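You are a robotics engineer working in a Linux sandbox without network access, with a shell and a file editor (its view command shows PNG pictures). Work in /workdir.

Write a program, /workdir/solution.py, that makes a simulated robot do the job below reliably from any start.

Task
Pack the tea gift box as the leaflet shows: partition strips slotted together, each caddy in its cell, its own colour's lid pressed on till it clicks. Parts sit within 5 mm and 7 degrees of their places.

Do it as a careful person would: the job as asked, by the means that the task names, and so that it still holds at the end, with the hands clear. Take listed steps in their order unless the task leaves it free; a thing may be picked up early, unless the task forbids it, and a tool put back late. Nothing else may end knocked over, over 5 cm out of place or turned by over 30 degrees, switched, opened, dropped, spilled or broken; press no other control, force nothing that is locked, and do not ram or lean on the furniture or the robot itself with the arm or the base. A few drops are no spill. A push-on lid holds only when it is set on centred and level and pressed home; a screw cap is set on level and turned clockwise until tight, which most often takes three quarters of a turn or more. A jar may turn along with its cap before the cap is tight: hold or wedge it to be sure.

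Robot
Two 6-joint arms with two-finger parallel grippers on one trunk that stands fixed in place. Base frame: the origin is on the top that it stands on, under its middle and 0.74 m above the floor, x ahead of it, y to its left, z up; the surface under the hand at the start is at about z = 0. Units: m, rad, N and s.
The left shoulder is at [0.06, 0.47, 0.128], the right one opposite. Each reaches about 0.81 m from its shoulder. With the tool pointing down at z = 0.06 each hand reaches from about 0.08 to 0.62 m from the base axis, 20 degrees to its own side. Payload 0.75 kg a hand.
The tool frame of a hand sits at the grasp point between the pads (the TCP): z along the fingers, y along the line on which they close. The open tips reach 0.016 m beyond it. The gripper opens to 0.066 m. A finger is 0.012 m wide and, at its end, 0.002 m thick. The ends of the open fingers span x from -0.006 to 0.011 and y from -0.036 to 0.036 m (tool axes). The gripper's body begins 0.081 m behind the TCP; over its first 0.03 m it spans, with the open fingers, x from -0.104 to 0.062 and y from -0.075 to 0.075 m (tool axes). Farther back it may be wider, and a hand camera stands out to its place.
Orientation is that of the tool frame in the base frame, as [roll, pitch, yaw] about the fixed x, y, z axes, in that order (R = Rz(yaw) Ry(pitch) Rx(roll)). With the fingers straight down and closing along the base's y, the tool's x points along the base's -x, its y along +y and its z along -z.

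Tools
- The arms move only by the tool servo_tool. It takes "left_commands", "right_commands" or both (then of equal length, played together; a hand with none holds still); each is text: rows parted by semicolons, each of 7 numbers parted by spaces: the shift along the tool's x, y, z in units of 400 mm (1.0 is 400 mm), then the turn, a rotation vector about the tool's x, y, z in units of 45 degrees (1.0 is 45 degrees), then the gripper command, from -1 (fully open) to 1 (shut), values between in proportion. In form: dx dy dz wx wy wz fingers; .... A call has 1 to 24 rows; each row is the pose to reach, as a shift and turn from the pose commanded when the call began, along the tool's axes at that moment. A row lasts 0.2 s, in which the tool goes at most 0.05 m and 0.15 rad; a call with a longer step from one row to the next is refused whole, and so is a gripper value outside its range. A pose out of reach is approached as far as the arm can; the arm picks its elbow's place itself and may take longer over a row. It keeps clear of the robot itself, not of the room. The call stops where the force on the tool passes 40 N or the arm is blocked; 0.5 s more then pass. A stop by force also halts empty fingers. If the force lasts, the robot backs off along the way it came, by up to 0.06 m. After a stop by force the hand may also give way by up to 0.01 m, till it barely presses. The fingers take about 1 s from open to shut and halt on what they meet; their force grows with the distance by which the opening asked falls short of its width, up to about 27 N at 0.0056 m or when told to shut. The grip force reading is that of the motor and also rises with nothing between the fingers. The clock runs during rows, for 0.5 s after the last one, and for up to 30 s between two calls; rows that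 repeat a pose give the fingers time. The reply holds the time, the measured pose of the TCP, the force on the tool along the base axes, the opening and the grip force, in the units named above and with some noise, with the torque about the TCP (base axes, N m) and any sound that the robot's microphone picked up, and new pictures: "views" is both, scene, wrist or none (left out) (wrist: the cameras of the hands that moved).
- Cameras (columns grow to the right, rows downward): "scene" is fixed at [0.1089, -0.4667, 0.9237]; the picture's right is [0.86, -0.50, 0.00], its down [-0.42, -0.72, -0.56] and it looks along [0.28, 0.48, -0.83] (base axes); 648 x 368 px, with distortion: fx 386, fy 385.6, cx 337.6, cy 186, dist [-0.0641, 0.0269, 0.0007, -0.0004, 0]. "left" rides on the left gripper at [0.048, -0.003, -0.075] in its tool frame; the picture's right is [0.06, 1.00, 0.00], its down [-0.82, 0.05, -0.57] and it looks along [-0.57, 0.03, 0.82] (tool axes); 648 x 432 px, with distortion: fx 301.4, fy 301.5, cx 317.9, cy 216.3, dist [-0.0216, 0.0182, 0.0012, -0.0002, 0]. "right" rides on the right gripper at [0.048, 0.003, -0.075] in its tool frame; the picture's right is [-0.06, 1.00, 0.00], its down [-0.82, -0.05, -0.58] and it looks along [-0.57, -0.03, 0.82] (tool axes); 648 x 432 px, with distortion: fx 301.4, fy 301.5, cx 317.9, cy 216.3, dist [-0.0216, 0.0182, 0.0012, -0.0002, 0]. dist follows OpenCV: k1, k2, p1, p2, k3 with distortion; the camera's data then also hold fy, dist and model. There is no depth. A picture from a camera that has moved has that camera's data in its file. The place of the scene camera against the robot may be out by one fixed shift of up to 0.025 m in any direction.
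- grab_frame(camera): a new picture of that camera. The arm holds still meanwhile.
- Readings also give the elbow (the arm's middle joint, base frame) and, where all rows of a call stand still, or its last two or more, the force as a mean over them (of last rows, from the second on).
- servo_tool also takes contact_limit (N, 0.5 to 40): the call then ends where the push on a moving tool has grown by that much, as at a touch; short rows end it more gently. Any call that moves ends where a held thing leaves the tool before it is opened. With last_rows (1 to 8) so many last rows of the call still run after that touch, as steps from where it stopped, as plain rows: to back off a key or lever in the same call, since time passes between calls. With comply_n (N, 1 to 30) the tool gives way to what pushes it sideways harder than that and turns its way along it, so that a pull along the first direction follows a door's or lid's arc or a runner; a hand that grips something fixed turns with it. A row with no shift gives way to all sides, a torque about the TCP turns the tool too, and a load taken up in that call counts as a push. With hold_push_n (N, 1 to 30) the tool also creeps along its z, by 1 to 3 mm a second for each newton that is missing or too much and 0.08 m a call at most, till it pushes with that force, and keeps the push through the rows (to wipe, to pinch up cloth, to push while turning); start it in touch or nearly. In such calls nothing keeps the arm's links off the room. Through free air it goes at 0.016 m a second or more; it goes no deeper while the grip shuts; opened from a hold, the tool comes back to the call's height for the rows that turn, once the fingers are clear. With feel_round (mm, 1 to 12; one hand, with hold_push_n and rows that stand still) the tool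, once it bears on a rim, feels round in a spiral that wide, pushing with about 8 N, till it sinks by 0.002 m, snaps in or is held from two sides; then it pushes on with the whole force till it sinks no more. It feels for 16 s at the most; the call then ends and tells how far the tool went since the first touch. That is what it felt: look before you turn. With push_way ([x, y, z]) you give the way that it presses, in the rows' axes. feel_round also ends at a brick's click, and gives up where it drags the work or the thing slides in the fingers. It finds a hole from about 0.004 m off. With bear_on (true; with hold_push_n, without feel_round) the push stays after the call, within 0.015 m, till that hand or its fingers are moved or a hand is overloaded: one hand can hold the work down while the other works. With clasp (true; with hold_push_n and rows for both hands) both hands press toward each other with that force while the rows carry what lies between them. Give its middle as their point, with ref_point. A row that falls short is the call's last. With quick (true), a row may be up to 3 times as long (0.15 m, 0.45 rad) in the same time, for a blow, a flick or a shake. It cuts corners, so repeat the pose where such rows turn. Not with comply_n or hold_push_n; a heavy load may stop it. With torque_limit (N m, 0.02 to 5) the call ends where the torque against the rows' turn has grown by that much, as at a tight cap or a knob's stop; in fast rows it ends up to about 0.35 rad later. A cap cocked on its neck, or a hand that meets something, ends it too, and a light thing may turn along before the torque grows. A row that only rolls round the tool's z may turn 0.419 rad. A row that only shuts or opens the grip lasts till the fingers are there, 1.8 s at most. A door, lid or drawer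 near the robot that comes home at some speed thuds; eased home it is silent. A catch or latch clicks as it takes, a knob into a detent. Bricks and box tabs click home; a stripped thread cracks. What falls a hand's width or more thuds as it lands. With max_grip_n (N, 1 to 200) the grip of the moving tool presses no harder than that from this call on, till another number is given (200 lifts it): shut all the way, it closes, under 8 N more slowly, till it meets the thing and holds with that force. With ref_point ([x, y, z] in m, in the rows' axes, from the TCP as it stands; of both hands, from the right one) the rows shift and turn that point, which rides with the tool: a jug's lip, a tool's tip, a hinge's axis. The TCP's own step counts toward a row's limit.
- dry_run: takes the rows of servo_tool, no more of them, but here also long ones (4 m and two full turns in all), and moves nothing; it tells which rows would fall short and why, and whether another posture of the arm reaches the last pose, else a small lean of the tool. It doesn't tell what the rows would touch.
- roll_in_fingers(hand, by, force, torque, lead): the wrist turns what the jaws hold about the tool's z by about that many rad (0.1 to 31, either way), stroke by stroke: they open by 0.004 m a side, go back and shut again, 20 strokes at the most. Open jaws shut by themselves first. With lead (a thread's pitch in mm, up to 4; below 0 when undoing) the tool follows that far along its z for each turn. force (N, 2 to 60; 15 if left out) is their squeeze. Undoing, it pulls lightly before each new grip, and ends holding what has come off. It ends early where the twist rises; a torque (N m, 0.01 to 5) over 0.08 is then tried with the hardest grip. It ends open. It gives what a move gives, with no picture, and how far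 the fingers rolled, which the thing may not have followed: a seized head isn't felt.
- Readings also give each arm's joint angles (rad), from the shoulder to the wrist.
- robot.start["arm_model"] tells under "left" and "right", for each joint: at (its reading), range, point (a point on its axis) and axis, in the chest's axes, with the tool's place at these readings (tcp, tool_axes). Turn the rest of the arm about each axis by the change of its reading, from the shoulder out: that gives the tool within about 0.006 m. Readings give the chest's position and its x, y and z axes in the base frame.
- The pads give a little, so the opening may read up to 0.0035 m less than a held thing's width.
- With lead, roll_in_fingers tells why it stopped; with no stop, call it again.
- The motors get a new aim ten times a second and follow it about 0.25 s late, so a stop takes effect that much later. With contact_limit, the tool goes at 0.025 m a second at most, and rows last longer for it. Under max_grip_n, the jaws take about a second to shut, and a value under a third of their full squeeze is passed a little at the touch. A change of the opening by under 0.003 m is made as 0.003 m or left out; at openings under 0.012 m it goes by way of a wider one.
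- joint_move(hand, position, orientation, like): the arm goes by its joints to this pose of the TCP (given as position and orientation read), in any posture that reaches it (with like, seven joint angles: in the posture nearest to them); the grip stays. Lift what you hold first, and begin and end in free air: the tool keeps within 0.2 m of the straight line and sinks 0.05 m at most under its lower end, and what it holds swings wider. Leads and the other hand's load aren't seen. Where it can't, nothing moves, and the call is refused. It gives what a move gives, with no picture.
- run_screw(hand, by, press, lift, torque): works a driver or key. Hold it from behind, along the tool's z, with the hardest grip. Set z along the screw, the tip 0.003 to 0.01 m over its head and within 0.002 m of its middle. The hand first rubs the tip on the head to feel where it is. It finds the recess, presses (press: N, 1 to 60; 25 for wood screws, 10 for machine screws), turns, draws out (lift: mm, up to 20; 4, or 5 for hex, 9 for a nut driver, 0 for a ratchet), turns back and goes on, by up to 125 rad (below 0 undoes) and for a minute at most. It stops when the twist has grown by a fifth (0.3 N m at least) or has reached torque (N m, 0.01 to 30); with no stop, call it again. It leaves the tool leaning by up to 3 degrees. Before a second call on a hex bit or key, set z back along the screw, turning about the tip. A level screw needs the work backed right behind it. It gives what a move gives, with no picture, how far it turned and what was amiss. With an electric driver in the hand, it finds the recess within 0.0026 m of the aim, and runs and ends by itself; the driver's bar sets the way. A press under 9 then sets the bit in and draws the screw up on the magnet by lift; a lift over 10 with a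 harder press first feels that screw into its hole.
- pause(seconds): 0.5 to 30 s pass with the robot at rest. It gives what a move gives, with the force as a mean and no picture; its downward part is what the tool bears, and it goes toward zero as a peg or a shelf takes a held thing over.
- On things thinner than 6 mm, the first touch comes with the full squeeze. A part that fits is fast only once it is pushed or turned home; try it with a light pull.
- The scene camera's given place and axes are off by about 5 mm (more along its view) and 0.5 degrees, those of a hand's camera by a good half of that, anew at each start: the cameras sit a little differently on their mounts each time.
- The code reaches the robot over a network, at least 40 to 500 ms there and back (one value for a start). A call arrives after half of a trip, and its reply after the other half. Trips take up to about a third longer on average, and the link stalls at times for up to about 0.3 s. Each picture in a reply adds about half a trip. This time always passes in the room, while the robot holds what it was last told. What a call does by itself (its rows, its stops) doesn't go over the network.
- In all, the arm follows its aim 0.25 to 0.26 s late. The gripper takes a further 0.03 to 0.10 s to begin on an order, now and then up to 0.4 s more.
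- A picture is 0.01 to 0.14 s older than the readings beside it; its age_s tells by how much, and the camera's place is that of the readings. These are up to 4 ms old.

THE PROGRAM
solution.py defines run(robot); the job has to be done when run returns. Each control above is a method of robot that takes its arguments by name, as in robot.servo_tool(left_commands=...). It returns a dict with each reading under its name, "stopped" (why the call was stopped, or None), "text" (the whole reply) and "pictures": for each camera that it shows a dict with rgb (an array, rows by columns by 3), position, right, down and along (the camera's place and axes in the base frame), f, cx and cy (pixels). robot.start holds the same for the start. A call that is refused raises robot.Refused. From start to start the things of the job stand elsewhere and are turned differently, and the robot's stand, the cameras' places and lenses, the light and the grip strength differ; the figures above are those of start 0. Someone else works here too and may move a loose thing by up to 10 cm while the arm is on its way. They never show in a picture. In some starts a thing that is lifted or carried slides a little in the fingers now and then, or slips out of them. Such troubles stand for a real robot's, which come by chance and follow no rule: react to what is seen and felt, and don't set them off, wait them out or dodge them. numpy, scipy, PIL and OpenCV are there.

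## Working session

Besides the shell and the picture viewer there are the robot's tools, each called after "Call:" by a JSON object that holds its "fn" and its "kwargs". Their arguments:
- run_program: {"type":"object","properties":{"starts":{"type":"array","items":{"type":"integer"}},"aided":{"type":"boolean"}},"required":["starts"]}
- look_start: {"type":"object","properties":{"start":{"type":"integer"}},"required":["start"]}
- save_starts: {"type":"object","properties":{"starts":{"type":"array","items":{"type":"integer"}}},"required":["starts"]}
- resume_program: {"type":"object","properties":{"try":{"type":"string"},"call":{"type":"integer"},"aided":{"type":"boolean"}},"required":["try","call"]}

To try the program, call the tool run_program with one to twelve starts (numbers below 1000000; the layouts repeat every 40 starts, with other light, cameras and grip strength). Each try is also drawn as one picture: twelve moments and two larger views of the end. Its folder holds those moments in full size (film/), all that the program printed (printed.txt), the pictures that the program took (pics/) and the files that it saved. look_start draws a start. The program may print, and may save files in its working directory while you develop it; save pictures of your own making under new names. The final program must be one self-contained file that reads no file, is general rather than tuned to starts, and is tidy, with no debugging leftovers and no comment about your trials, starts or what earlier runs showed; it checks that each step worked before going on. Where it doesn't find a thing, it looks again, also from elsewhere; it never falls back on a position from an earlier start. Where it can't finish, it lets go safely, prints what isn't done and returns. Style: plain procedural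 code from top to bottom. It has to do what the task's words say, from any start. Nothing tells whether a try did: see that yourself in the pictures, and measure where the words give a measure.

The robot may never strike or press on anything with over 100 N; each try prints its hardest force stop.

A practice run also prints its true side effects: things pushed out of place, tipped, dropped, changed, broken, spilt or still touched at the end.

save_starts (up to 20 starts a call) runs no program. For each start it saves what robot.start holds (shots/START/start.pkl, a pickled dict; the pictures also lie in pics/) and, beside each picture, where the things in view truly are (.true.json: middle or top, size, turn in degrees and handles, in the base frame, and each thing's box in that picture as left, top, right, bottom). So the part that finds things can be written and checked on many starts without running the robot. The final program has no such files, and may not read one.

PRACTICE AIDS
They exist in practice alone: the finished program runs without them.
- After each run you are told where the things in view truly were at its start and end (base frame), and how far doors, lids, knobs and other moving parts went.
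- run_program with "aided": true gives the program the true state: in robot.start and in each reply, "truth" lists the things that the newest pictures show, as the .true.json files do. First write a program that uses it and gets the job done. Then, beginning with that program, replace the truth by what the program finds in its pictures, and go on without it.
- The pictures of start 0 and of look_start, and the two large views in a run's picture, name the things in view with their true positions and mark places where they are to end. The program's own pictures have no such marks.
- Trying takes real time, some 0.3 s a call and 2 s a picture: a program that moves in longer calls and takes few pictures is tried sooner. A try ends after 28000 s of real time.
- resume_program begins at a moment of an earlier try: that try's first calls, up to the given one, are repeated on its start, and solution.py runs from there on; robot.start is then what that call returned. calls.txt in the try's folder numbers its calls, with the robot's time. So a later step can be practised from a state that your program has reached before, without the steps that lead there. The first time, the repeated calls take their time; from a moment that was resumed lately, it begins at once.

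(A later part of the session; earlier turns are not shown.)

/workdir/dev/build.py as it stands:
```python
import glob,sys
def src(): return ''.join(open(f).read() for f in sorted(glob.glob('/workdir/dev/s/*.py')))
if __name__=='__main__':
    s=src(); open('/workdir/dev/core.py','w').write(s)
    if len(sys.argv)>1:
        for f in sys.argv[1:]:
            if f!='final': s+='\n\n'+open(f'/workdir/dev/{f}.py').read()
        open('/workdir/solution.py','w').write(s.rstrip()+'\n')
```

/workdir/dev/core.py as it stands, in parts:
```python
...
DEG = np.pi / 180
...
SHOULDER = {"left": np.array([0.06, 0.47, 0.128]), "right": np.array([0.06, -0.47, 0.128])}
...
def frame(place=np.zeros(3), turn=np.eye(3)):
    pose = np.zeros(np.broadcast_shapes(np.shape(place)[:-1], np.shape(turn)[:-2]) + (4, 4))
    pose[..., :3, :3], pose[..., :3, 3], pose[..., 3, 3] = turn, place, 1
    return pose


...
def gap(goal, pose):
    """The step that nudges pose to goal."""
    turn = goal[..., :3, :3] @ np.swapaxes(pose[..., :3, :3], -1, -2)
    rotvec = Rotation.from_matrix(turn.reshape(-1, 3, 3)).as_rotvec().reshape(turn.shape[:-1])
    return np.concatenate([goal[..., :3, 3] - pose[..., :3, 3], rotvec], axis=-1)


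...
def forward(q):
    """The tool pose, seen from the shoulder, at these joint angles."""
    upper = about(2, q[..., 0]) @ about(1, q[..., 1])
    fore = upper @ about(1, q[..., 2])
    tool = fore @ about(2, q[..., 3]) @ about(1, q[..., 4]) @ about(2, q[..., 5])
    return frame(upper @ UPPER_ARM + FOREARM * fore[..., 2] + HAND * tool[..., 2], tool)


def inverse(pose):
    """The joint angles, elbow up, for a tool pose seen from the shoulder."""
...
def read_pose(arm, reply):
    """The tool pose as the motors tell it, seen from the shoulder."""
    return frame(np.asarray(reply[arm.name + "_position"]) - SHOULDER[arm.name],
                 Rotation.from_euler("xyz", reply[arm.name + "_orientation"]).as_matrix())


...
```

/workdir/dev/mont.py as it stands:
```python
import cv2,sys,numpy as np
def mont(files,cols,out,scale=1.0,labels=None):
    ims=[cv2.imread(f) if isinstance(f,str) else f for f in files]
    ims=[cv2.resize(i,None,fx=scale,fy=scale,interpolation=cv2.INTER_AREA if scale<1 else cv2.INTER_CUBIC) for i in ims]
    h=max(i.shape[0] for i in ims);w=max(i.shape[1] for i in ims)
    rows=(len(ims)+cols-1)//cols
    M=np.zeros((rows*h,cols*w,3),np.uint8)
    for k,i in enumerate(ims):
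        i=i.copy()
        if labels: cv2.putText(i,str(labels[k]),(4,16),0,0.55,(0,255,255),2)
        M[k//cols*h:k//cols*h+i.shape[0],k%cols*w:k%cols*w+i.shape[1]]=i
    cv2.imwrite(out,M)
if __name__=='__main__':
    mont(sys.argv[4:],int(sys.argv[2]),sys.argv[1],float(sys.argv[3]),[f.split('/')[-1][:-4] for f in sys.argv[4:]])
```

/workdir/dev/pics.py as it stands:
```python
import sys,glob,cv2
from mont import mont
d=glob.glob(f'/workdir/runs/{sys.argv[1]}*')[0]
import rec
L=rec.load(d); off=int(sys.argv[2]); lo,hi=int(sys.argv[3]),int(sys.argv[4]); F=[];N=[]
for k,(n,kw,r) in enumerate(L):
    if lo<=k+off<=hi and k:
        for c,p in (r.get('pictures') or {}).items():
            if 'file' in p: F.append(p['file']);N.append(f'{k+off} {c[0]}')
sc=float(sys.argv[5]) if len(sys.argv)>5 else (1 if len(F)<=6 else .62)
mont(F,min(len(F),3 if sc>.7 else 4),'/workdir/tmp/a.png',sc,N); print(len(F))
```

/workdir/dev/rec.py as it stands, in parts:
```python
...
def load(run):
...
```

```bash
cd /workdir/runs/015_start0; cut -c1-260 log.txt
```

```text
[117] STEP 4 caddy red t 254 cpu 0.563
[117] plan caddy red left True (154,262,71 h1 l8 r-1) (27,82,81 h0 l20 r0)
[119] sight False [0. 0. 0.] 96 0.77 [-0.1 -0.2 -1.5  0.8  1.1 -0.5]
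[120] sight False [ 0.  0. -0.] 96 0.593 [-0.3  0.2  0.3 -0.  -0.   0. ]
[125] STOP stopped in row 3 (left hand): the force on the tool changed by as much as was asked; the commanded pose now lies on the row's line, as far along as the tool got []
[125] down [  1.5  -0.8 -25.2  -0.2  -0.4   0. ] [-12.1, 7.0, -4.2] 0
[125] TROUBLE the fingers met something
[127] plan caddy red left True (155,262,70 h-14 l7 r-3) (27,82,81 h0 l20 r-0)
[129] sight True [ 0.1 -0.   0.1] 96 0.784 [ 0.5 -0.3 -0.3 -0.2  0.   0.1]
[130] sight True [ 0.3 -0.   0.1] 96 0.594 [-0.3  0.   0.5  0.  -0.  -0. ]
[134] down [ 0.5 -0.7  0.   0.1  0.2 -0.2] [1.3, -0.8, 4.2] 1
[135] width 0.0446 27.2
[138] grip 93 0.828 [ 0.3  0.7 -0.1  0.2  0.  -0.1]
[138] put True [ 0.1  0.1  0.2  0.1 -0.1 -0.1]
[145] down [0.8 0.1 0.3 0.2 0.2 0.2] [1.8, -1.5, 3.9] 1
[148] sight True [-0.5  0.4  0.3] 68 0.639 [-1.5  0.1 -0.3 -0.   0.  -0. ]
[148] STEP 5 caddy orange t 368 cpu 1.7
[148] plan caddy orange right True (-151,181,77 h60 l28 r-0) (27,26,81 h90 l28 r0)
[150] sight True [-0.1 -0.1 -0.2] 82 0.596 [-0.1 -0.1 -0.1  0.2 -0.2  0. ]
[151] sight True [ 0.1 -0.4 -0.1] 71 0.638 [-0.1 -0.4  0.  -0.1  0.1 -0.1]
[157] down [ 0.1 -0.4  0.2 -0.1  0.3 -0.2] [0.6, 4.3, 5.0] 0
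[158] width 0.0446 26.8
[161] grip 85 0.753 [-0.3  0.5  0.5 -0.1 -0.7  0. ]
[161] put True [ 0.1  0.1  0.3  0.   0.  -0.1]
[168] down [ 0.2 -0.7  0.3 -0.1  0.3  0. ] [2.4, 2.4, 5.3] 1
[171] sight True [-0.1  0.1  0.3] 63 0.481 [ 0.5 -1.2 -0.2 -0.1  0.  -0. ]
[171] STEP 6 caddy yellow t 372 cpu 2.43
[171] plan caddy yellow left False (-0,314,75 h-15 l0 r0) (-98,97,75 h-60 l-0 r0)
[173] sight True [0.2 0.1 0.5] 96 0.865 [-0.2 -0.1  0.1 -0.3  0.  -0.7]
[174] sight True [0.4 0.1 0.5] 96 0.865 [-0.1  0.1  0.  -0.1 -0.  -0.1]
[180] down [-0.6 -0.  -1.   0.   0.1 -0.2] [1.9, -0.8, 5.2] 0
[181] width 0.0446 26.8
[182] STOP stopped in row 7 (left hand): the held thing left the tool; the commanded pose is now the measured one []
[182] TROUBLE it slipped out of the fingers
[187] search [('caddy', 'yellow', (np.float64(0.597457627118644), array([-37. , 266.9,  30.6]), array([-0.6, -0.8, -0. ])))]
[187] plan caddy yellow left False (-47,254,38 h-126 l-20 r0) (-107,-98,59 h-15 l70 r-0)
[188] sight True [ 0.1 -0.1  0.3] 96 0.477 [ 0.6  0.3 -0.4  0.1 -0.1 -0.3]
[189] sight True [0.  0.1 0.1] 96 0.541 [-0.1 -0.2 -0.5  0.1 -0.1 -0.1]
[193] down [-0.2  0.6  1.6  0.6  0.1 -0.4] [0.6, -1.2, 5.0] 1
[194] width 0.0443 27.1
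[198] grip 57 0.702 [ 2.6  0.3 -0.9  0.1 -1.3 -0.1]
[198] put True [-0.   0.  -0.1  0.   0.   0. ]
[205] STOP stopped in row 2 (left hand): the force on the tool changed by as much as was asked; the commanded pose now lies on the row's line, as far along as the tool got []
[205] down [ 1.2  0.2  0.2  0.5 -0.3 -0.1] [-0.6, 9.7, -0.5] 1
[209] sight True [-0.1  0.1 -0.5] 50 0.462 [-2.9 -0.4 -0.3 -0.1  0.   0. ]
[209] plan caddy yellow right True (-101,-97,75 h60 l-0 r-0) (27,-24,80 h90 l-0 r0)
[211] sight True [-0.1 -0.1 -0. ] 96 0.865 [ 1.6 -0.8  0.1  0.3 -0.3  0.1]
[212] sight True [ 0.2  0.  -0. ] 96 0.865 [ 0.   0.2 -0.1  0.  -0.1 -0. ]
[218] down [-0.8 -0.6  0.1 -0.2  0.1  0. ] [2.3, 1.6, 5.3] 0
[219] width 0.0446 27.3
[222] grip 93 1 [ 0.1 -0.5  0.2 -0.1  0.  -0. ]
[222] put True [ 0.   0.3 -0.1 -0.1  0.  -0. ]
[229] down [-1.1 -2.7  0.6 -0.2  0.2 -0.2] [7.3, 7.6, 7.6] 1
[232] sight True [-0.3  0.3 -0.2] 96 0.748 [ 1.9  2.3 -0.  -0.  -0.1 -0. ]
[232] STEP 7 caddy green t 525 cpu 11.4
[232] plan caddy green left False (75,167,75 h-45 l11 r0) (-99,98,76 h-60 l10 r-0)
[234] sight True [ 0.1  0.4 -0.1] 96 0.73 [-0.1 -0.3 -0.2 -0.1  0.1 -0.6]
[235] sight True [0.3 0.2 0.2] 96 0.546 [ 0.   0.1 -0.2  0.   0.1 -0. ]
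[240] down [ 1.  -1.7 -1.  -0.2  0.1  0.1] [1.7, -2.8, 4.1] 0
[241] width 0.0446 27.1
[244] grip 92 0.793 [-0.   0.6 -0.1  0.2 -0.1 -0.1]
[244] put True [ 0.3 -0.2 -0.5  0.1  0.  -0.1]
[251] down [ 0.4  1.6 -0.5  0.3  0.1 -0.1] [0.7, -1.3, 4.6] 1
[254] sight True [-0.2 -0.  -0.2] 96 0.712 [-0.7 -0.5 -0.2 -0.5 -0.3 -0.1]
[254] plan caddy green right True (-100,101,76 h60 l10 r-0) (26,-81,80 h135 l10 r0)
[256] sight True [-0.1  0.2 -0.5] 96 0.73 [ 0.1 -0.1 -0.1  0.5 -0.1  1.2]
[256] moved caddy blue 0.468 [-1.6 -6.  -0.2  0.2 -0.1  0.4]
[257] sight True [-0.   0.1 -0.7] 96 0.605 [ 0.   0.2 -0.4  0.4 -0.1  1. ]
[263] down [ 0.3 -1.1 -1.  -0.1  0.2  0. ] [1.8, 3.2, 5.5] 0
[264] width 0.0446 26.7
[267] grip 94 0.84 [-0.3  0.6  1.8 -0.2 -0.3  0.1]
[267] put True [-0.1 -0.4  0.3  0.   0.  -0.1]
[273] down [-0.5 -0.7 -1.2 -0.1  0.1 -0.3] [2.7, 1.9, 4.2] 0
[276] sight True [-0.4 -0.4 -0.1] 72 0.361 [ 2.3 -0.6 -0.3 -0.2 -0.4 -0.1]
[276] STEP 8 lid red t 630 cpu 15.5
[276] plan lid red right True (-28,-170,30 h60 l20 r-0) (27,82,95 h45 l20 r0)
[277] sight True [ 0.4 -0.1  0.3] 54 0.754 [ 0.1  0.4  0.1 -0.   0.  -0. ]
[278] sight True [ 0.4 -0.5  0.1] 54 0.783 [-0.1 -0.2  0.3 -0.   0.  -0. ]
[281] down [ 0.  -0.6  0.5 -0.1 -0.1 -0.2] [2.5, 1.7, 5.7] 0
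[282] width 0.0462 26.9
[285] grip 42 0.976 [ 0.2 -0.  -0.5 -0.  -0.   0. ]
[285] put True [ 0.2  0.2  0.2 -0.  -0.  -0. ]
[285] caddy 13 0.252 [ 0.7 -0.4 -0.  -0.   0.   0. ]
[291] down [ 0.6  0.6  0.4 -0.2 -0.2  0.1] [4.0, 4.6, 5.6] 0
[292] press [('stopped', None)] [ 0.1 -0.4  0.8 -0.4 -0.1 -0. ] [-0.2, 2.4, 6.3]
[293] press [('stopped', None)] [-1.2 -1.6  1.3 -0.8  0.3 -0. ] [8.8, 12.1, 13.8]
[294] press [('stopped', None)] [-1.5 -2.1  1.4 -1.1  0.6  0. ] [7.9, 11.3, 13.9]
[298] sight True [0.  0.  0.1] 28 0.651 [ 1.5 -0.2 -0.   0.  -0.   0. ]
[298] STEP 9 lid orange t 630 cpu 16.4
[298] plan lid orange right True (-142,-250,30 h60 l10 r-0) (28,29,94 h60 l10 r0)
[299] sight True [ 0.6  0.3 -0.1] 54 0.754 [ 0.2  0.1  0.   0.   0.  -0. ]
[300] sight True [ 0.5 -0.  -0. ] 54 0.783 [ 0.  -0.   0.  -0.1  0.1 -0. ]
[306] down [ 1.4  0.8  0.9  0.2 -0.  -0. ] [2.4, 0.9, 5.8] 0
[307] width 0.0456 27
[310] grip 42 0.833 [-0.   0.7 -0.2 -0.2  1.4  0. ]
[310] put True [ 0.1  0.2  0.1 -0.   0.   0. ]
[310] caddy 24 0.0788 [ 0.6  1.1 -0.  -0.  -0.   0. ]
[316] down [ 0.7  0.5 -0.5  0.1  0.  -0.2] [1.9, 3.0, 4.2] 0
[317] press [('stopped', None)] [ 0.1 -0.2  0.6 -0.2  0.1 -0.3] [4.7, 5.3, 9.6]
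[318] press [('stopped', None)] [-0.7 -1.5  1.2 -0.6  0.4 -0.3] [7.7, 8.5, 12.5]
[319] press [('stopped', None)] [-1.5 -2.1  1.4 -0.9  0.5 -0.3] [5.7, 6.4, 16.5]
[323] sight True [ 0.1  0.3 -0.1] 24 0.615 [1.2 0.7 0.1 0.  0.  0. ]
[323] STEP 10 lid yellow t 630 cpu 17.1
[323] plan lid yellow right True (-168,-177,29 h30 l9 r-1) (29,-26,94 h45 l10 r0)
[324] sight True [ 0.6 -0.  -0.6] 54 0.783 [ 0.1  0.   0.   0.9 -0.8  0. ]
[325] sight True [ 0.7 -0.4 -0.3] 54 0.783 [ 0.1  0.1  0.1 -0.8  1.5 -0. ]
[331] down [1.  0.7 1.7 0.1 0.  0.5] [2.5, 1.5, 5.6] 0
[332] width 0.0456 26.7
[335] grip 40 0.875 [-0.5 -0.3 -0.4 -0.1 -1.   0. ]
[335] put True [ 0.1  0.2  0.3  0.  -0.  -0. ]
[335] caddy 34 0.0531 [ 0.8  0.5  0.  -0.  -0.1 -0. ]
[342] down [-0.3 -0.1  0.4 -0.3  0.2  0.1] [4.2, 3.9, 7.9] 1
[343] press [('stopped', None)] [-1.3 -0.9  0.9 -0.6  0.4  0. ] [4.5, 5.2, 11.6]
[344] press [('stopped', None)] [-1.6 -1.4  1.3 -0.8  0.6 -0. ] [7.7, 7.9, 15.5]
[345] press [('stopped', None)] [-2.3 -2.3  1.4 -1.2  0.8 -0.1] [4.8, 4.2, 17.5]
[349] sight True [0.1 0.2 0.1] 24 0.615 [1.3 1.9 0.  0.  0.  0. ]
[349] plan lid yellow right True (31,-22,94 h60 l10 r0) (29,-26,94 h45 l10 r0)
[350] sight True [0.1 0.2 0.1] 24 0.615 [ 0.3  0.   0.  -0.  -0.  -0. ]
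[351] sight True [0.2 0.2 0.4] 24 0.615 [-0.2 -0.2 -0.1  0.1  0.1  0. ]
[356] down [-0.1 -0.2  0.1 -0.2  0.3 -0. ] [2.7, 2.5, 5.0] 1
[357] width 0.0462 26.6
[360] grip 42 0.905 [-0.8 -0.1  0.3 -0.1  2.   0. ]
[360] put True [ 0.   0.2  0.3  0.  -0.  -0. ]
[360] caddy 31 0.0348 [1.7 1.5 0.  0.  0.  0. ]
[367] down [ 0.  -0.6 -0.3 -0.3  0.2 -0.2] [2.9, 3.9, 6.4] 1
[368] press [('stopped', None)] [-0.9 -1.7  0.8 -0.6  0.5 -0.2] [1.6, 0.5, 8.3]
[369] press [('stopped', None)] [-1.2 -2.   0.8 -0.7  0.6 -0.3] [1.7, 1.4, 12.1]
[370] press [('stopped', None)] [-2.5 -2.4  1.2 -1.1  1.  -0.1] [3.7, 5.0, 16.3]
[374] sight True [ 0.1 -0.1  0.2] 24 0.615 [ 1.8  2.7 -0.   0.   0.   0. ]
[374] plan lid yellow right True (32,-21,94 h60 l10 r0) (29,-26,94 h45 l10 r0)
[375] sight True [0.  0.2 0.1] 24 0.615 [ 0.4 -0.1  0.1 -0.   0.   0. ]
[376] sight True [0.2 0.1 0.4] 24 0.615 [-0.3 -0.2 -0.1  0.   0.   0. ]
[382] down [-0.5  0.4  0.9 -0.1  0.1 -0.3] [-0.5, -1.1, 4.6] 1
[383] width 0.0456 26.8
[386] grip 42 0.857 [ 0.3 -0.4  0.3  0.   1.7 -0. ]
[386] put True [ 0.1  0.   0.2 -0.  -0.  -0. ]
[386] caddy 34 0.0408 [ 2.   1.9  0.  -0.  -0.  -0. ]
[393] down [-0.6 -1.3  0.2 -0.4  0.4 -0.3] [2.9, 2.8, 6.8] 1
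[394] press [('stopped', None)] [-1.2 -1.9  0.9 -0.5  0.5 -0.1] [-0.6, -0.1, 8.5]
[395] press [('stopped', None)] [-2.1 -2.4  0.8 -0.8  0.7 -0. ] [2.9, 1.8, 11.6]
[396] press [('stopped', None)] [-3.1 -3.3  1.2 -1.1  1.1 -0.1] [4.5, 4.2, 16.4]
[400] sight True [0.1 0.2 0.1] 24 0.615 [1.6 2.  0.  0.  0.  0. ]
[400] plan lid yellow right True (32,-21,94 h60 l10 r0) (29,-26,94 h45 l10 r0)
[401] sight True [0.  0.2 0.1] 24 0.615 [ 0.4 -0.   0.1 -0.   0.   0. ]
[402] sight True [0.  0.  0.4] 24 0.615 [-0.3 -0.1 -0.1  0.   0.   0. ]
[409] down [-1.4 -0.1  1.3  0.1  0.3 -0.2] [-2.2, -2.5, 1.7] 1
[410] width 0.0462 27.1
[413] grip 42 0.905 [-1.1 -0.3  0.5 -0.   1.8 -0. ]
[413] put True [-0.   0.   0.2 -0.  -0.   0. ]
[413] caddy 44 0.0542 [ 2.6  2.2  0.  -0.  -0.  -0. ]
[420] down [-0.2 -0.8 -0.5 -0.1  0.3 -0.1] [3.6, 3.1, 8.5] 1
[421] press [('stopped', None)] [-1.1 -1.9  0.6 -0.4  0.5 -0.1] [1.6, 2.0, 9.1]
[422] press [('stopped', None)] [-2.3 -2.5  1.3 -0.7  0.9 -0.1] [6.7, 5.7, 13.8]
[423] press [('stopped', None)] [-2.3 -2.7  1.5 -1.1  1.2 -0.2] [6.7, 6.1, 16.7]
[427] sight True [0.1 0.  0.1] 24 0.615 [2.1 1.8 0.  0.  0.  0. ]
[427] plan lid yellow right True (32,-22,94 h60 l10 r0) (29,-26,94 h45 l10 r0)
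[428] sight True [0.1 0.2 0.3] 24 0.615 [0.3 0.1 0.1 0.  0.  0. ]
[429] sight True [0.1 0.  0.4] 24 0.615 [-0.3 -0.2 -0.1  0.   0.1  0. ]
[434] down [-0.6  0.  -1.  -0.1  0.4  0. ] [2.7, 1.7, 5.0] 1
[435] width 0.0456 26.9
[438] grip 42 0.833 [ 0.   0.1  0.5 -0.1  1.3  0. ]
[438] put True [ 0.1 -0.   0.3 -0.  -0.   0. ]
[438] caddy 36 0.0314 [ 2.6  1.9  0.   0.  -0.   0. ]
[445] down [-0.2 -0.5 -1.  -0.3  0.2 -0. ] [1.1, 1.0, 6.8] 1
[446] press [('stopped', None)] [-1.  -1.4  0.8 -0.5  0.5 -0.1] [2.6, 3.4, 9.9]
[447] press [('stopped', None)] [-1.8 -2.   1.1 -0.8  0.7 -0.2] [8.3, 7.7, 15.6]
[448] press [('stopped', None)] [-2.6 -2.5  1.1 -1.1  1.  -0. ] [5.6, 5.5, 18.4]
[452] sight True [ 0.1 -0.   0.1] 24 0.615 [2.  1.6 0.  0.  0.  0. ]
[452] plan lid yellow right True (32,-22,94 h60 l10 r0) (29,-26,94 h45 l10 r0)
[453] sight True [-0.   0.1  0.1] 24 0.615 [ 0.4  0.   0.1 -0.  -0.  -0. ]
[454] sight True [ 0.2 -0.1  0.2] 24 0.615 [-0.3 -0.2 -0.1  0.1  0.1  0. ]
[459] down [-0.3  0.4  0.2 -0.   0.3 -0. ] [2.4, 1.6, 4.8] 1
[460] width 0.0462 27
[463] grip 42 0.857 [-0.2  0.2  0.1 -0.1  1.   0. ]
[463] put True [ 0.1 -0.1  0.3 -0.  -0.  -0. ]
[463] caddy 41 0.0393 [ 2.6  2.   0.  -0.  -0.  -0. ]
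[469] down [-0.2  0.  -0.9 -0.2  0.1 -0.1] [3.1, 2.8, 5.4] 0
[470] press [('stopped', None)] [-0.9 -0.8  0.1 -0.4  0.3 -0.1] [0.7, 0.3, 8.9]
[471] press [('stopped', None)] [-1.9 -1.2  1.  -0.7  0.6  0. ] [6.3, 7.0, 12.5]
[472] press [('stopped', None)] [-2.3 -1.7  1.1 -1.   1.   0. ] [2.0, 1.9, 13.8]
[476] sight True [ 0.1  0.1 -0. ] 24 0.615 [2.3 1.4 0.  0.  0.  0. ]
[476] plan lid yellow right True (32,-22,94 h60 l10 r0) (29,-26,94 h45 l10 r0)
[477] sight True [0.  0.2 0.1] 24 0.615 [0.3 0.1 0.  0.  0.  0. ]
[478] sight True [ 0.1 -0.1  0. ] 24 0.615 [-0.2 -0.2 -0.   0.   0.1  0. ]
[484] down [ 1.5  1.   0.4  0.   0.2 -0.1] [2.0, 0.6, 3.2] 0
[485] width 0.0459 26.8
[488] grip 41 0.878 [-0.1  0.6  0.6 -0.2  1.9 -0. ]
[488] put True [ 0.2 -0.2  0.3 -0.  -0.  -0. ]
[488] caddy 38 0.0377 [ 2.6  2.1  0.  -0.  -0.  -0. ]
[496] down [-1.  -0.3 -0.2 -0.2  0.3  0.1] [3.7, 2.9, 8.7] 2
[497] press [('stopped', None)] [-1.5 -0.8  1.2 -0.4  0.5  0.2] [-0.3, -0.9, 9.3]
[498] press [('stopped', None)] [-2.7 -1.9  1.5 -0.7  0.8 -0.1] [1.1, 1.8, 13.6]
[499] press [('stopped', None)] [-4.2 -2.4  2.  -1.1  1.2 -0. ] [3.6, 4.1, 18.3]
[503] sight True [-0.2  0.  -0.1] 24 0.615 [2.7 1.3 0.  0.  0.  0. ]
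[503] plan lid yellow right True (33,-22,94 h60 l10 r0) (29,-26,94 h45 l10 r0)
[504] sight True [-0.   0.1  0.1] 28 0.651 [ 0.4 -0.   0.1  0.   0.   0. ]
[505] sight True [ 0.  -0.1  0.1] 25 0.625 [-0.2 -0.2 -0.1  0.   0.1  0. ]
[511] down [-0.2  0.7 -0.6 -0.1  0.  -0.2] [2.0, 2.2, 5.6] 0
[512] width 0.0459 26.9
[515] grip 42 0.714 [-0.2 -0.3  0.4  0.1  1.4 -0. ]
[515] put True [-0.  -0.1  0.1 -0.  -0.  -0. ]
[515] caddy 37 0.0192 [3.5 1.4 0.  0.  0.  0. ]
[522] down [-0.2 -0.5 -0.8 -0.3  0.4 -0. ] [-1.2, -1.7, 4.7] 1
[523] press [('stopped', None)] [-0.8 -1.3 -0.  -0.4  0.5  0.1] [1.6, 2.0, 8.3]
[524] press [('stopped', None)] [-1.5 -1.7  1.1 -0.6  0.7 -0. ] [-1.7, -1.8, 11.1]
[525] press [('stopped', None)] [-3.2 -2.3  1.4 -1.   1.   0.1] [5.5, 4.9, 16.0]
[529] sight True [-0.2 -0.   0.3] 24 0.615 [1.7 1.4 0.  0.  0.  0. ]
[529] plan lid yellow right True (32,-22,94 h60 l10 r0) (29,-26,94 h45 l10 r0)
[530] sight True [0.  0.1 0.1] 24 0.615 [ 0.3  0.   0.1  0.  -0.  -0. ]
[531] sight True [ 0.  -0.   0.2] 24 0.615 [-0.3 -0.3 -0.1  0.   0.   0. ]
[538] down [ 0.5 -0.6 -0.3 -0.4  0.4 -0.3] [2.8, 2.1, 4.7] 1
[539] width 0.0462 27.1
[542] grip 42 0.786 [-0.7  0.5  0.7 -0.1  1.1  0. ]
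[542] put True [ 0.1 -0.1  0.1 -0.  -0.  -0. ]
[542] caddy 28 0.014 [-0.4  1.1 -0.   0.   0.   0. ]
[549] down [-0.8 -0.7 -0.8 -0.5  0.3 -0.2] [3.1, 2.8, 8.0] 1
[550] press [('stopped', None)] [-1.3 -1.2  0.7 -0.7  0.5 -0.1] [3.8, 3.4, 9.3]
[551] press [('stopped', None)] [-1.8 -2.1  1.5 -0.9  0.7 -0.1] [1.8, 2.0, 12.9]
[552] press [('stopped', None)] [-3.2 -2.5  2.2 -1.3  1.1 -0.1] [5.8, 4.0, 16.9]
[556] sight True [-0.2  0.1 -0. ] 24 0.615 [ 2.9  2.8 -0.   0.   0.   0. ]
[556] plan lid yellow right True (33,-21,94 h60 l10 r0) (29,-26,94 h45 l10 r0)
[557] sight True [-0.1  0.2 -0. ] 24 0.615 [ 0.4 -0.1  0.1 -0.  -0.  -0. ]
[558] sight True [ 0.1 -0.1  0.1] 24 0.615 [-0.3 -0.  -0.1  0.   0.1  0. ]
[563] down [-0.2 -0.7  0.5 -0.   0.2  0.2] [3.7, 3.1, 4.6] 1
[564] width 0.0459 26.7
[567] grip 42 0.881 [-0.8  0.3  0.6 -0.2  1.6  0. ]
[567] put True [ 0.  -0.   0.2 -0.  -0.  -0. ]
[567] caddy 41 0.0393 [ 3.1  2.9  0.   0.  -0.   0. ]
[575] down [-1.5 -1.2 -1.2 -0.4  0.3 -0. ] [1.2, 0.2, 9.2] 2
[576] press [('stopped', None)] [-2.5 -1.3  1.8 -0.6  0.6 -0.1] [5.9, 5.8, 10.9]
[577] press [('stopped', None)] [-2.9 -2.   2.2 -0.9  0.8 -0.2] [5.1, 5.3, 14.8]
[578] press [('stopped', None)] [-3.2 -2.5  2.5 -1.2  1.1 -0.2] [6.4, 5.7, 17.3]
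[582] sight True [-0.2  0.1  0.1] 24 0.615 [3.4 3.1 0.  0.  0.  0. ]
[582] plan lid yellow right True (34,-20,94 h60 l10 r0) (29,-26,94 h45 l10 r0)
[583] sight True [-0.   0.1  0.1] 24 0.615 [ 0.3 -0.   0.1  0.   0.   0. ]
[584] sight True [-0.  -0.1  0.1] 24 0.615 [-0.1 -0.2 -0.1  0.   0.1  0. ]
[590] down [-0.1 -0.9 -1.   0.1 -0.1 -0.2] [2.4, 2.7, 5.8] 0
[591] width 0.0462 26.5
[594] grip 42 0.762 [-0.1  0.   0.6  0.   1.4 -0. ]
[594] put True [-0.  -0.1  0.2 -0.  -0.  -0. ]
[594] caddy 34 0.0163 [ 4.   3.3  0.   0.  -0.   0. ]
[599] down [-1.8 -1.2 -3.1 -0.8  0.7  0.2] [5.5, 5.5, 15.5] 2
[600] press [('stopped', None)] [-2.4 -1.9 -1.6 -1.3  1.   0.2] [3.5, 4.7, 13.5]
[601] press [('stopped', None)] [-2.7 -3.   2.4 -1.3  1.1  0.1] [5.1, 4.5, 13.9]
[602] press [('stopped', None)] [-3.4 -3.6  3.5 -1.6  1.4  0.2] [6.6, 6.7, 18.8]
[606] sight True [-0.2  0.   0.1] 24 0.615 [ 3.9  3.7  0.   0.  -0.  -0. ]
[606] plan lid yellow right True (34,-20,94 h60 l10 r0) (29,-26,94 h45 l10 r0)
[607] sight True [-0.   0.   0.1] 24 0.615 [0.2 0.  0.1 0.  0.  0. ]
[608] sight True [0.1 0.  0. ] 24 0.615 [-0.2 -0.2 -0.1  0.   0.   0. ]
[615] down [-0.6  0.3  1.2 -0.2  0.2 -0.3] [3.1, 2.2, 5.1] 1
[616] width 0.0459 26.7
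[619] grip 42 0.762 [ 0.4 -0.6  0.4  0.1  1.5 -0. ]
[619] put True [-0.  -0.1 -0.1 -0.  -0.  -0. ]
[619] caddy 35 0.016 [ 4.5  3.1  0.   0.  -0.   0. ]
[627] down [-0.7 -1.6 -0.1 -0.5  0.4 -0.2] [2.8, 2.5, 8.7] 2
[628] press [('stopped', None)] [-1.8 -2.   1.6 -0.6  0.5 -0.2] [1.1, 1.7, 9.7]
[629] press [('stopped', None)] [-2.3 -2.5  2.9 -0.8  0.9 -0.4] [6.8, 6.6, 15.8]
[630] press [('stopped', None)] [-3.1 -3.5  3.2 -1.1  1.2 -0. ] [5.9, 4.5, 18.4]
[634] sight True [-0.1  0.  -0. ] 24 0.615 [3.1 2.8 0.  0.  0.  0. ]
[634] plan lid yellow right True (33,-21,94 h60 l10 r0) (29,-26,94 h45 l10 r0)
[635] sight True [ 0.  -0.   0.1] 24 0.615 [ 0.3 -0.   0.1  0.   0.   0. ]
[636] sight True [-0.  -0.2  0.2] 24 0.615 [-0.2 -0.2 -0.1  0.   0.1  0. ]
[643] down [ 0.7  1.  -0.9 -0.3  0.2 -0.1] [0.9, 1.3, 5.6] 1
[644] width 0.0462 27.3
[647] grip 42 0.762 [-0.4  0.1  0.9 -0.  -0.3  0. ]
[647] put True [-0.  -0.   0.1 -0.  -0.  -0. ]
[647] caddy 27 0.00476 [-0.5  1.3 -0.   0.   0.   0. ]
[654] down [-0.6 -0.7 -3.8 -1.   0.8 -0.1] [1.9, 2.1, 15.6] 2
[655] press [('stopped', None)] [-1.7 -1.1 -3.3 -1.2  1.1  0.1] [0.2, 0.0, 16.0]
[656] press [('stopped', None)] [-2.2 -2.4 -2.8 -1.6  1.4  0.1] [2.0, 1.0, 20.2]
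[657] press [('stopped', None)] [-2.6 -3.6 -1.5 -1.9  1.6  0.3] [4.8, 4.6, 22.9]
[661] sight True [-0.2 -0.1  0. ] 21 0.583 [ 5.   7.3  0.   0.  -0.  -0. ]
[661] plan lid yellow right True (35,-16,94 h60 l10 r-0) (29,-26,94 h45 l10 r0)
[662] sight True [-0.1  0.   0. ] 19 0.559 [ 0.3 -0.1  0.   0.   0.   0. ]
[663] sight True [-0.  -0.1  0.1] 20 0.571 [-0.2 -0.2 -0.1  0.   0.1  0. ]
[670] down [ 0.8 -0.4  0.2  0.1  0.1 -0.4] [1.7, 2.3, 5.5] 1
[671] width 0.0459 26.5
[674] grip 42 0.833 [ 0.   0.8  0.5 -0.1  1.3  0. ]
[674] put True [-0.1 -0.2  0.  -0.  -0.  -0. ]
[674] caddy 32 0 [0. 0. 0. 0. 0. 0.]
[680] STOP stopped in row 4 (right hand): the force on the tool changed by as much as was asked; the commanded pose now lies on the row's line, as far along as the tool got []
[680] down [-1.3 -2.  -9.3 -0.7  0.5 -0.3] [-4.1, -4.5, -1.1] 0
[681] press [('stopped', None)] [-3.3 -4.  -9.8 -1.4  1.  -0.4] [9.7, 9.3, 3.5]
[682] press [('stopped', None)] [-3.5 -5.1 -8.7 -1.6  1.3 -0.4] [10.5, 11.2, 5.6]
[683] press [('stopped', None)] [-2.6 -5.3 -4.9 -1.7  1.3 -0.5] [6.5, 7.3, 3.2]
[688] sight True [-0.1 -0.1  0. ] 21 0.583 [3.8 6.4 0.  0.  0.  0. ]
```

```bash
cd /workdir/dev; python - <<'EOF'
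import rec,numpy as np
L=rec.load('015_start0')
keys={}
for k,(n,kw,r) in enumerate(L):
    for a in r:
        if a not in keys: keys[a]=k+117
    if 'click' in r['text'] or 'sound' in r['text'] or 'thud' in r['text']: print(k+117,[l for l in r['text'].split('\n') if 'click' in l or 'sound' in l or 'thud' in l], [a for a in r if 'sound' in a or 'click' in a])
print([ (a,b) for a,b in keys.items() if b>118])
for k in list(range(285,299))+[349,358,360]:
    r=L[k-117][2]; print(k,r['right_position'],r['right_contact_force'],[(t['name'][:10],t['centre'],t['tilt']) for t in r['truth'] if t['name'].startswith('red caddy' if k<300 else 'yellow') or t['name'].startswith('long') or (k>300 and t['name']=='tea caddy' and abs(t['centre'][1]+.075)<.02)])
print(L[124-117][2]['left_contact_force'])
EOF
python pics.py 015_start0 117 276 349
```

```text
[("left joints allow a turn about the tool's z of", 119), ('stopped in row 3 (left hand)', 125), ('left_mean force', 126), ('right_mean force', 126), ('stopped in row 7 (left hand)', 182), ('stopped in row 2 (left hand)', 205), ('stopped in row 4 (right hand)', 680)]
285 [0.4271, 0.0285, 0.1109] [5.2, 6.6, 4.8] [('long parti', [0.401, -0.051, 0.035], 0), ('red caddy ', [0.427, 0.032, 0.098], 0)]
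286 [0.4268, 0.0295, 0.1088] [10.5, 13.3, 3.6] [('long parti', [0.401, -0.051, 0.035], 0), ('red caddy ', [0.427, 0.033, 0.096], 0)]
287 [0.426, 0.0283, 0.1068] [-0.4, 0.4, -1.7] [('long parti', [0.401, -0.051, 0.035], 0), ('red caddy ', [0.426, 0.031, 0.094], 0)]
288 [0.4266, 0.0278, 0.111] [-0.7, 0.6, -1.5] [('long parti', [0.401, -0.051, 0.035], 0), ('red caddy ', [0.427, 0.031, 0.098], 0)]
289 [0.427, 0.0308, 0.112] [10.1, 13.9, 4.0] [('long parti', [0.401, -0.051, 0.035], 0), ('red caddy ', [0.427, 0.034, 0.099], 1)]
290 [0.4251, 0.0281, 0.1014] [11.4, 14.9, 3.1] [('long parti', [0.401, -0.051, 0.035], 0), ('red caddy ', [0.425, 0.031, 0.089], 0)]
291 [0.4262, 0.0282, 0.0925] [4.0, 4.6, 5.6] [('long parti', [0.401, -0.051, 0.035], 0), ('red caddy ', [0.426, 0.032, 0.08], 1)]
292 [0.4268, 0.0291, 0.0921] [-0.2, 2.4, 6.3] [('long parti', [0.401, -0.051, 0.035], 0), ('red caddy ', [0.427, 0.033, 0.079], 1)]
293 [0.4281, 0.0303, 0.0916] [8.8, 12.1, 13.8] [('long parti', [0.401, -0.051, 0.035], 0), ('red caddy ', [0.428, 0.034, 0.079], 1)]
294 [0.4285, 0.0307, 0.0915] [7.9, 11.3, 13.9] [('long parti', [0.401, -0.05, 0.035], 0), ('red caddy ', [0.428, 0.034, 0.079], 1)]
295 [0.4294, 0.031, 0.0949] [-7.2, -8.6, -5.4] [('long parti', [0.401, -0.05, 0.035], 0), ('red caddy ', [0.429, 0.035, 0.082], 1)]
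296 [0.4296, 0.0312, 0.0955] [-4.1, -4.9, -3.2] [('long parti', [0.401, -0.05, 0.035], 0), ('red caddy ', [0.428, 0.033, 0.079], 0)]
297 [0.4288, 0.0309, 0.1204] [-2.7, -3.6, -5.8] [('long parti', [0.401, -0.05, 0.035], 0), ('red caddy ', [0.428, 0.033, 0.079], 0)]
298 [0.4062, 0.0085, 0.1717] [15.0, 19.0, 2.8] [('long parti', [0.401, -0.05, 0.035], 0), ('red caddy ', [0.428, 0.033, 0.079], 0)]
349 [0.4183, -0.0864, 0.1744] [0.5, 0.1, -5.6] [('long parti', [0.402, -0.049, 0.035], 0), ('tea caddy', [0.432, -0.072, 0.047], 0), ('yellow cad', [0.431, -0.072, 0.079], 0)]
358 [0.431, -0.074, 0.1168] [0.1, 1.1, -7.3] [('long parti', [0.402, -0.049, 0.035], 0), ('tea caddy', [0.431, -0.073, 0.047], 0), ('yellow cad', [0.431, -0.073, 0.102], 1)]
360 [0.4281, -0.079, 0.1083] [-3.7, -4.6, -1.4] [('long parti', [0.402, -0.049, 0.035], 0), ('tea caddy', [0.431, -0.073, 0.047], 0), ('yellow cad', [0.428, -0.078, 0.094], 0)]
[0.7, -0.3, -1.2]
13
```

View /workdir/tmp/a.png

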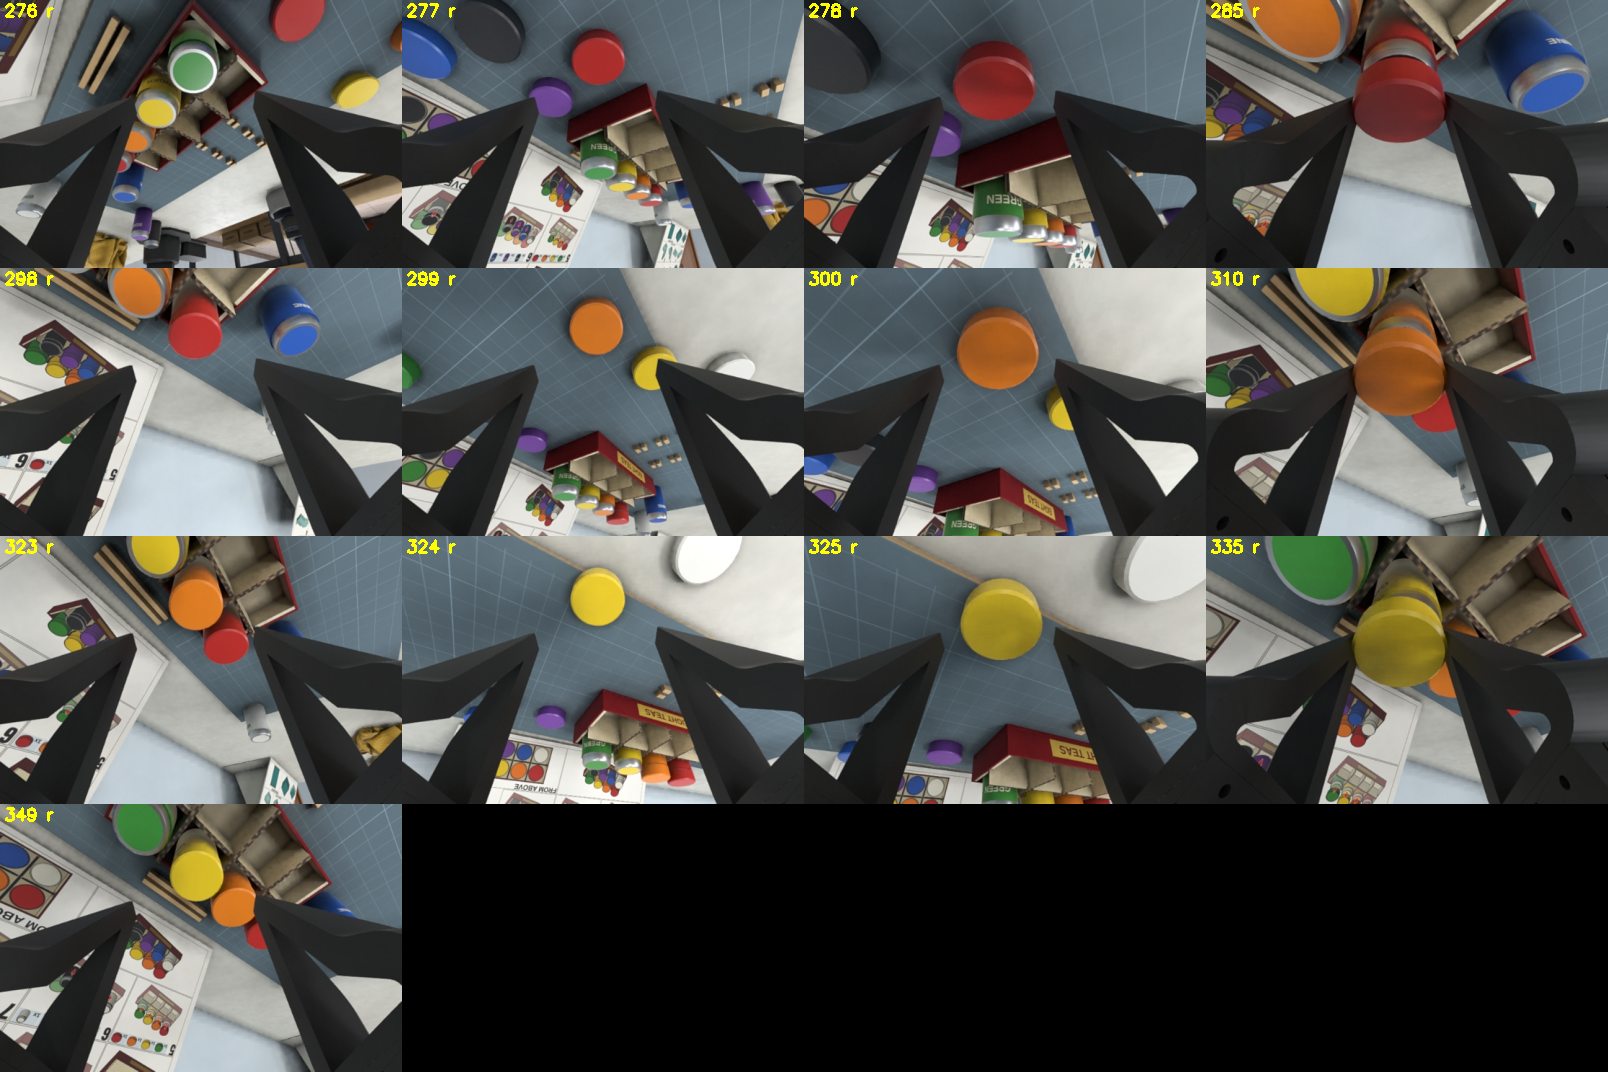

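```bash
cd /workdir/dev; sed -n '1,2p;290,292p' /workdir/runs/015_start0/calls.txt; cat > x_press.py <<'EOF'
def run(robot):
    import sys; sys.path.insert(0,'/workdir/dev'); import rec
    robot=rec.Rec(robot)
    r=robot.start
    R=Rotation.from_euler('xyz',r['right_orientation']).as_matrix()
    def show(tag,r):
        print(tag,r['right_position'],r['right_contact_force'],r['stopped'],[l for l in r['text'].split('\n') if not l.startswith(('left','right','chest','time'))],[(t['centre'],t['tilt']) for t in r['truth'] if t['name'].startswith(('red caddy','long'))])
    for f in (8,12,16,20,24,28):
        r=robot.servo_tool(right_commands=';'.join(['0 0 0 0 0 0 1']*8),hold_push_n=f,push_way=(R.T@[0,0,-1]).tolist(),bear_on=True)
        show(f,r)
    d=R.T@[0,0,.03]/.4
    r=robot.servo_tool(right_commands=';'.join(' '.join(map(str,[*(d*k/4),0,0,0,1])) for k in range(1,5))); show('up',r)
EOF
python build.py x_press
```

```text
1 0.8 s joint_move
2 3.1 s servo_tool
290 714.5 s servo_tool
291 716.2 s servo_tool
292 717.7 s servo_tool
```

Call:
{"fn": "resume_program", "kwargs": {"try": "015_start0", "call": 291, "aided": true}}

```text
start 0: the program ran to its end; ended at 733 s after 7 calls; force stops 0; side effects: ts red is still touched; ts orange is still touched; picture: runs/016_start0/film.png
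truly, at the start (base frame, m): long partition strip middle [0.497, -0.05, 0.031], turned -90.0 degrees; short partition strip middle [0.234, -0.05, 0.031], turned -90.0 degrees; short partition strip middle [0.272, -0.05, 0.031], turned -90.0 degrees; short partition strip middle [0.31, -0.05, 0.031], turned -90.0 degrees; tea caddy middle [0.546, 0.212, 0.039], turned 67.0 degrees; tea caddy middle [0.25, 0.132, 0.043], turned 33.0 degrees; tea caddy middle [0.396, 0.265, 0.043], turned -111.0 degrees; tea caddy middle [0.474, 0.118, 0.043], turned -110.0 degrees; tea caddy middle [0.479, 0.288, 0.043], turned 65.0 degrees; tea caddy middle [0.372, 0.12, 0.043], turned -78.0 degrees; tea caddy middle [0.245, 0.289, 0.043], turned 71.0 degrees; tea caddy middle [0.166, 0.366, 0.035], turned 159.0 degrees; red caddy lid middle [0.372, -0.22, 0.016], turned -90.0 degrees; orange caddy lid middle [0.257, -0.301, 0.016], turned 14.0 degrees; green caddy lid middle [0.462, -0.387, 0.016], turned -55.0 degrees; white caddy lid middle [0.16, -0.168, 0.008], turned 2.0 degrees
truly, at the end (base frame, m): long partition strip middle [0.403, -0.048, 0.035], turned -90.0 degrees; short partition strip middle [0.403, -0.102, 0.035], turned 179.0 degrees; short partition strip middle [0.403, 0.005, 0.035], turned 0.0 degrees; short partition strip middle [0.402, -0.048, 0.035], turned 180.0 degrees; tea caddy middle [0.428, 0.031, 0.047], turned 79.0 degrees; tea caddy middle [0.429, -0.022, 0.047], turned 63.0 degrees; tea caddy middle [0.399, 0.267, 0.043], turned -119.0 degrees; tea caddy middle [0.43, -0.129, 0.047], turned -53.0 degrees; tea caddy middle [0.479, 0.288, 0.043], turned 65.0 degrees; tea caddy middle [0.371, 0.114, 0.043], turned -78.0 degrees; tea caddy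 middle [0.245, 0.289, 0.043], turned 71.0 degrees; tea caddy middle [0.166, 0.366, 0.035], turned 159.0 degrees; red caddy lid middle [0.428, 0.031, 0.078], turned -106.0 degrees; orange caddy lid middle [0.257, -0.301, 0.016], turned 14.0 degrees; yellow caddy lid middle [0.23, -0.228, 0.016], turned 8.0 degrees; green caddy lid middle [0.462, -0.387, 0.016], turned -55.0 degrees
8 [0.4288, 0.0295, 0.0931] [1.1, 1.1, 10.0] None [] [([0.402, -0.051, 0.035], 0), ([0.428, 0.033, 0.079], 1)]
12 [0.4294, 0.0304, 0.0926] [5.4, 7.4, 14.4] None [] [([0.402, -0.05, 0.035], 0), ([0.429, 0.034, 0.079], 1)]
16 [0.4304, 0.0317, 0.0923] [3.0, 4.0, 18.9] None [] [([0.402, -0.05, 0.035], 0), ([0.43, 0.035, 0.079], 1)]
20 [0.4321, 0.0325, 0.0853] [2.7, 3.4, 21.3] None ['heard: snap'] [([0.402, -0.049, 0.035], 0), ([0.43, 0.035, 0.078], 1)]
24 [0.4338, 0.0335, 0.0775] [-2.4, -3.5, 23.7] None [] [([0.403, -0.049, 0.035], 0), ([0.431, 0.035, 0.078], 0)]
28 [0.4366, 0.0359, 0.0713] [0.7, 0.4, 29.2] None [] [([0.403, -0.048, 0.035], 0), ([0.432, 0.036, 0.078], 0)]
up [0.4327, 0.0313, 0.0707] [-5.1, -6.3, 9.4] None [] [([0.403, -0.048, 0.035], 0), ([0.428, 0.031, 0.078], 0)]
```

```bash
cd /workdir/dev; cat > t_stiff.py <<'EOF'
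from core import *
import rec
np.set_printoptions(linewidth=200,suppress=True,precision=3)
for run in ('013_start0','015_start0'):
  L=rec.load(run)
  for h in SHOULDER:
    arm=Record(name=h); cmd=None; D=[];T=[];G=[]
    for n,kw,r in L[1:]:
        if n=='joint_move' and kw['hand']==h: cmd=frame(np.array(kw['position'])-SHOULDER[h],Rotation.from_euler('xyz',kw['orientation']).as_matrix())
        elif n=='servo_tool' and h+'_commands' in kw:
            if r['stopped'] or cmd is None: cmd=None; continue
            v=np.array(kw[h+'_commands'].split(';')[-1].split(),float)
            cmd=cmd@frame(v[:3]*.4,Rotation.from_rotvec(v[3:6]*45*DEG).as_matrix())
            q=inverse(read_pose(arm,r)); J=gap(forward(q+1e-5*np.eye(6)),forward(q))/1e-5
            D.append(inverse(cmd)-q); T.append(-J@np.r_[r[h+'_contact_force'],r[h+'_torque']]); G.append([np.sin(q[1]+.2),np.sin(q[1]+q[2]),1])
    if len(D)<20: continue
    D,T,G=map(np.array,(D,T,G)); out=[]
    for j in range(6):
        A=np.c_[T[:,j],G]; c=np.linalg.lstsq(A,D[:,j],rcond=None)[0]; out.append(f"K{1/c[0]:.0f} res{np.std(A@c-D[:,j])*1e3:.1f}/{np.std(D[:,j])*1e3:.1f} tau{np.percentile(abs(T[:,j]),90):.2f}")
    print(run,h,len(D),' | '.join(out))
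print([a for a in rec.load('016_start0')[4][2] if not a.startswith(('left','right'))], rec.load('016_start0')[4][2].get('heard'))
EOF
python t_stiff.py
```

```text
013_start0 left 38 K930 res2.3/2.4 tau0.75 | K855 res8.9/10.1 tau2.66 | K617 res8.3/9.6 tau4.18 | K305 res2.7/3.1 tau0.34 | K-1872 res6.4/6.5 tau2.97 | K-39 res3.5/3.7 tau0.04
013_start0 right 80 K2297 res1.7/2.1 tau0.66 | K453 res9.0/10.6 tau3.21 | K515 res8.5/10.1 tau4.48 | K341 res2.5/2.5 tau0.27 | K-2477 res5.8/5.8 tau3.20 | K-147 res3.6/3.8 tau0.05
015_start0 left 75 K-5534 res2.4/2.5 tau1.07 | K273 res8.2/10.7 tau2.57 | K600 res6.3/8.1 tau3.76 | K236 res3.7/4.3 tau0.33 | K-7497 res4.3/4.5 tau2.60 | K74 res3.8/4.0 tau0.06
['stopped', 'text', 'time', 'chest position', 'chest axes', 'heard', 'truth', 'pictures'] snap
```

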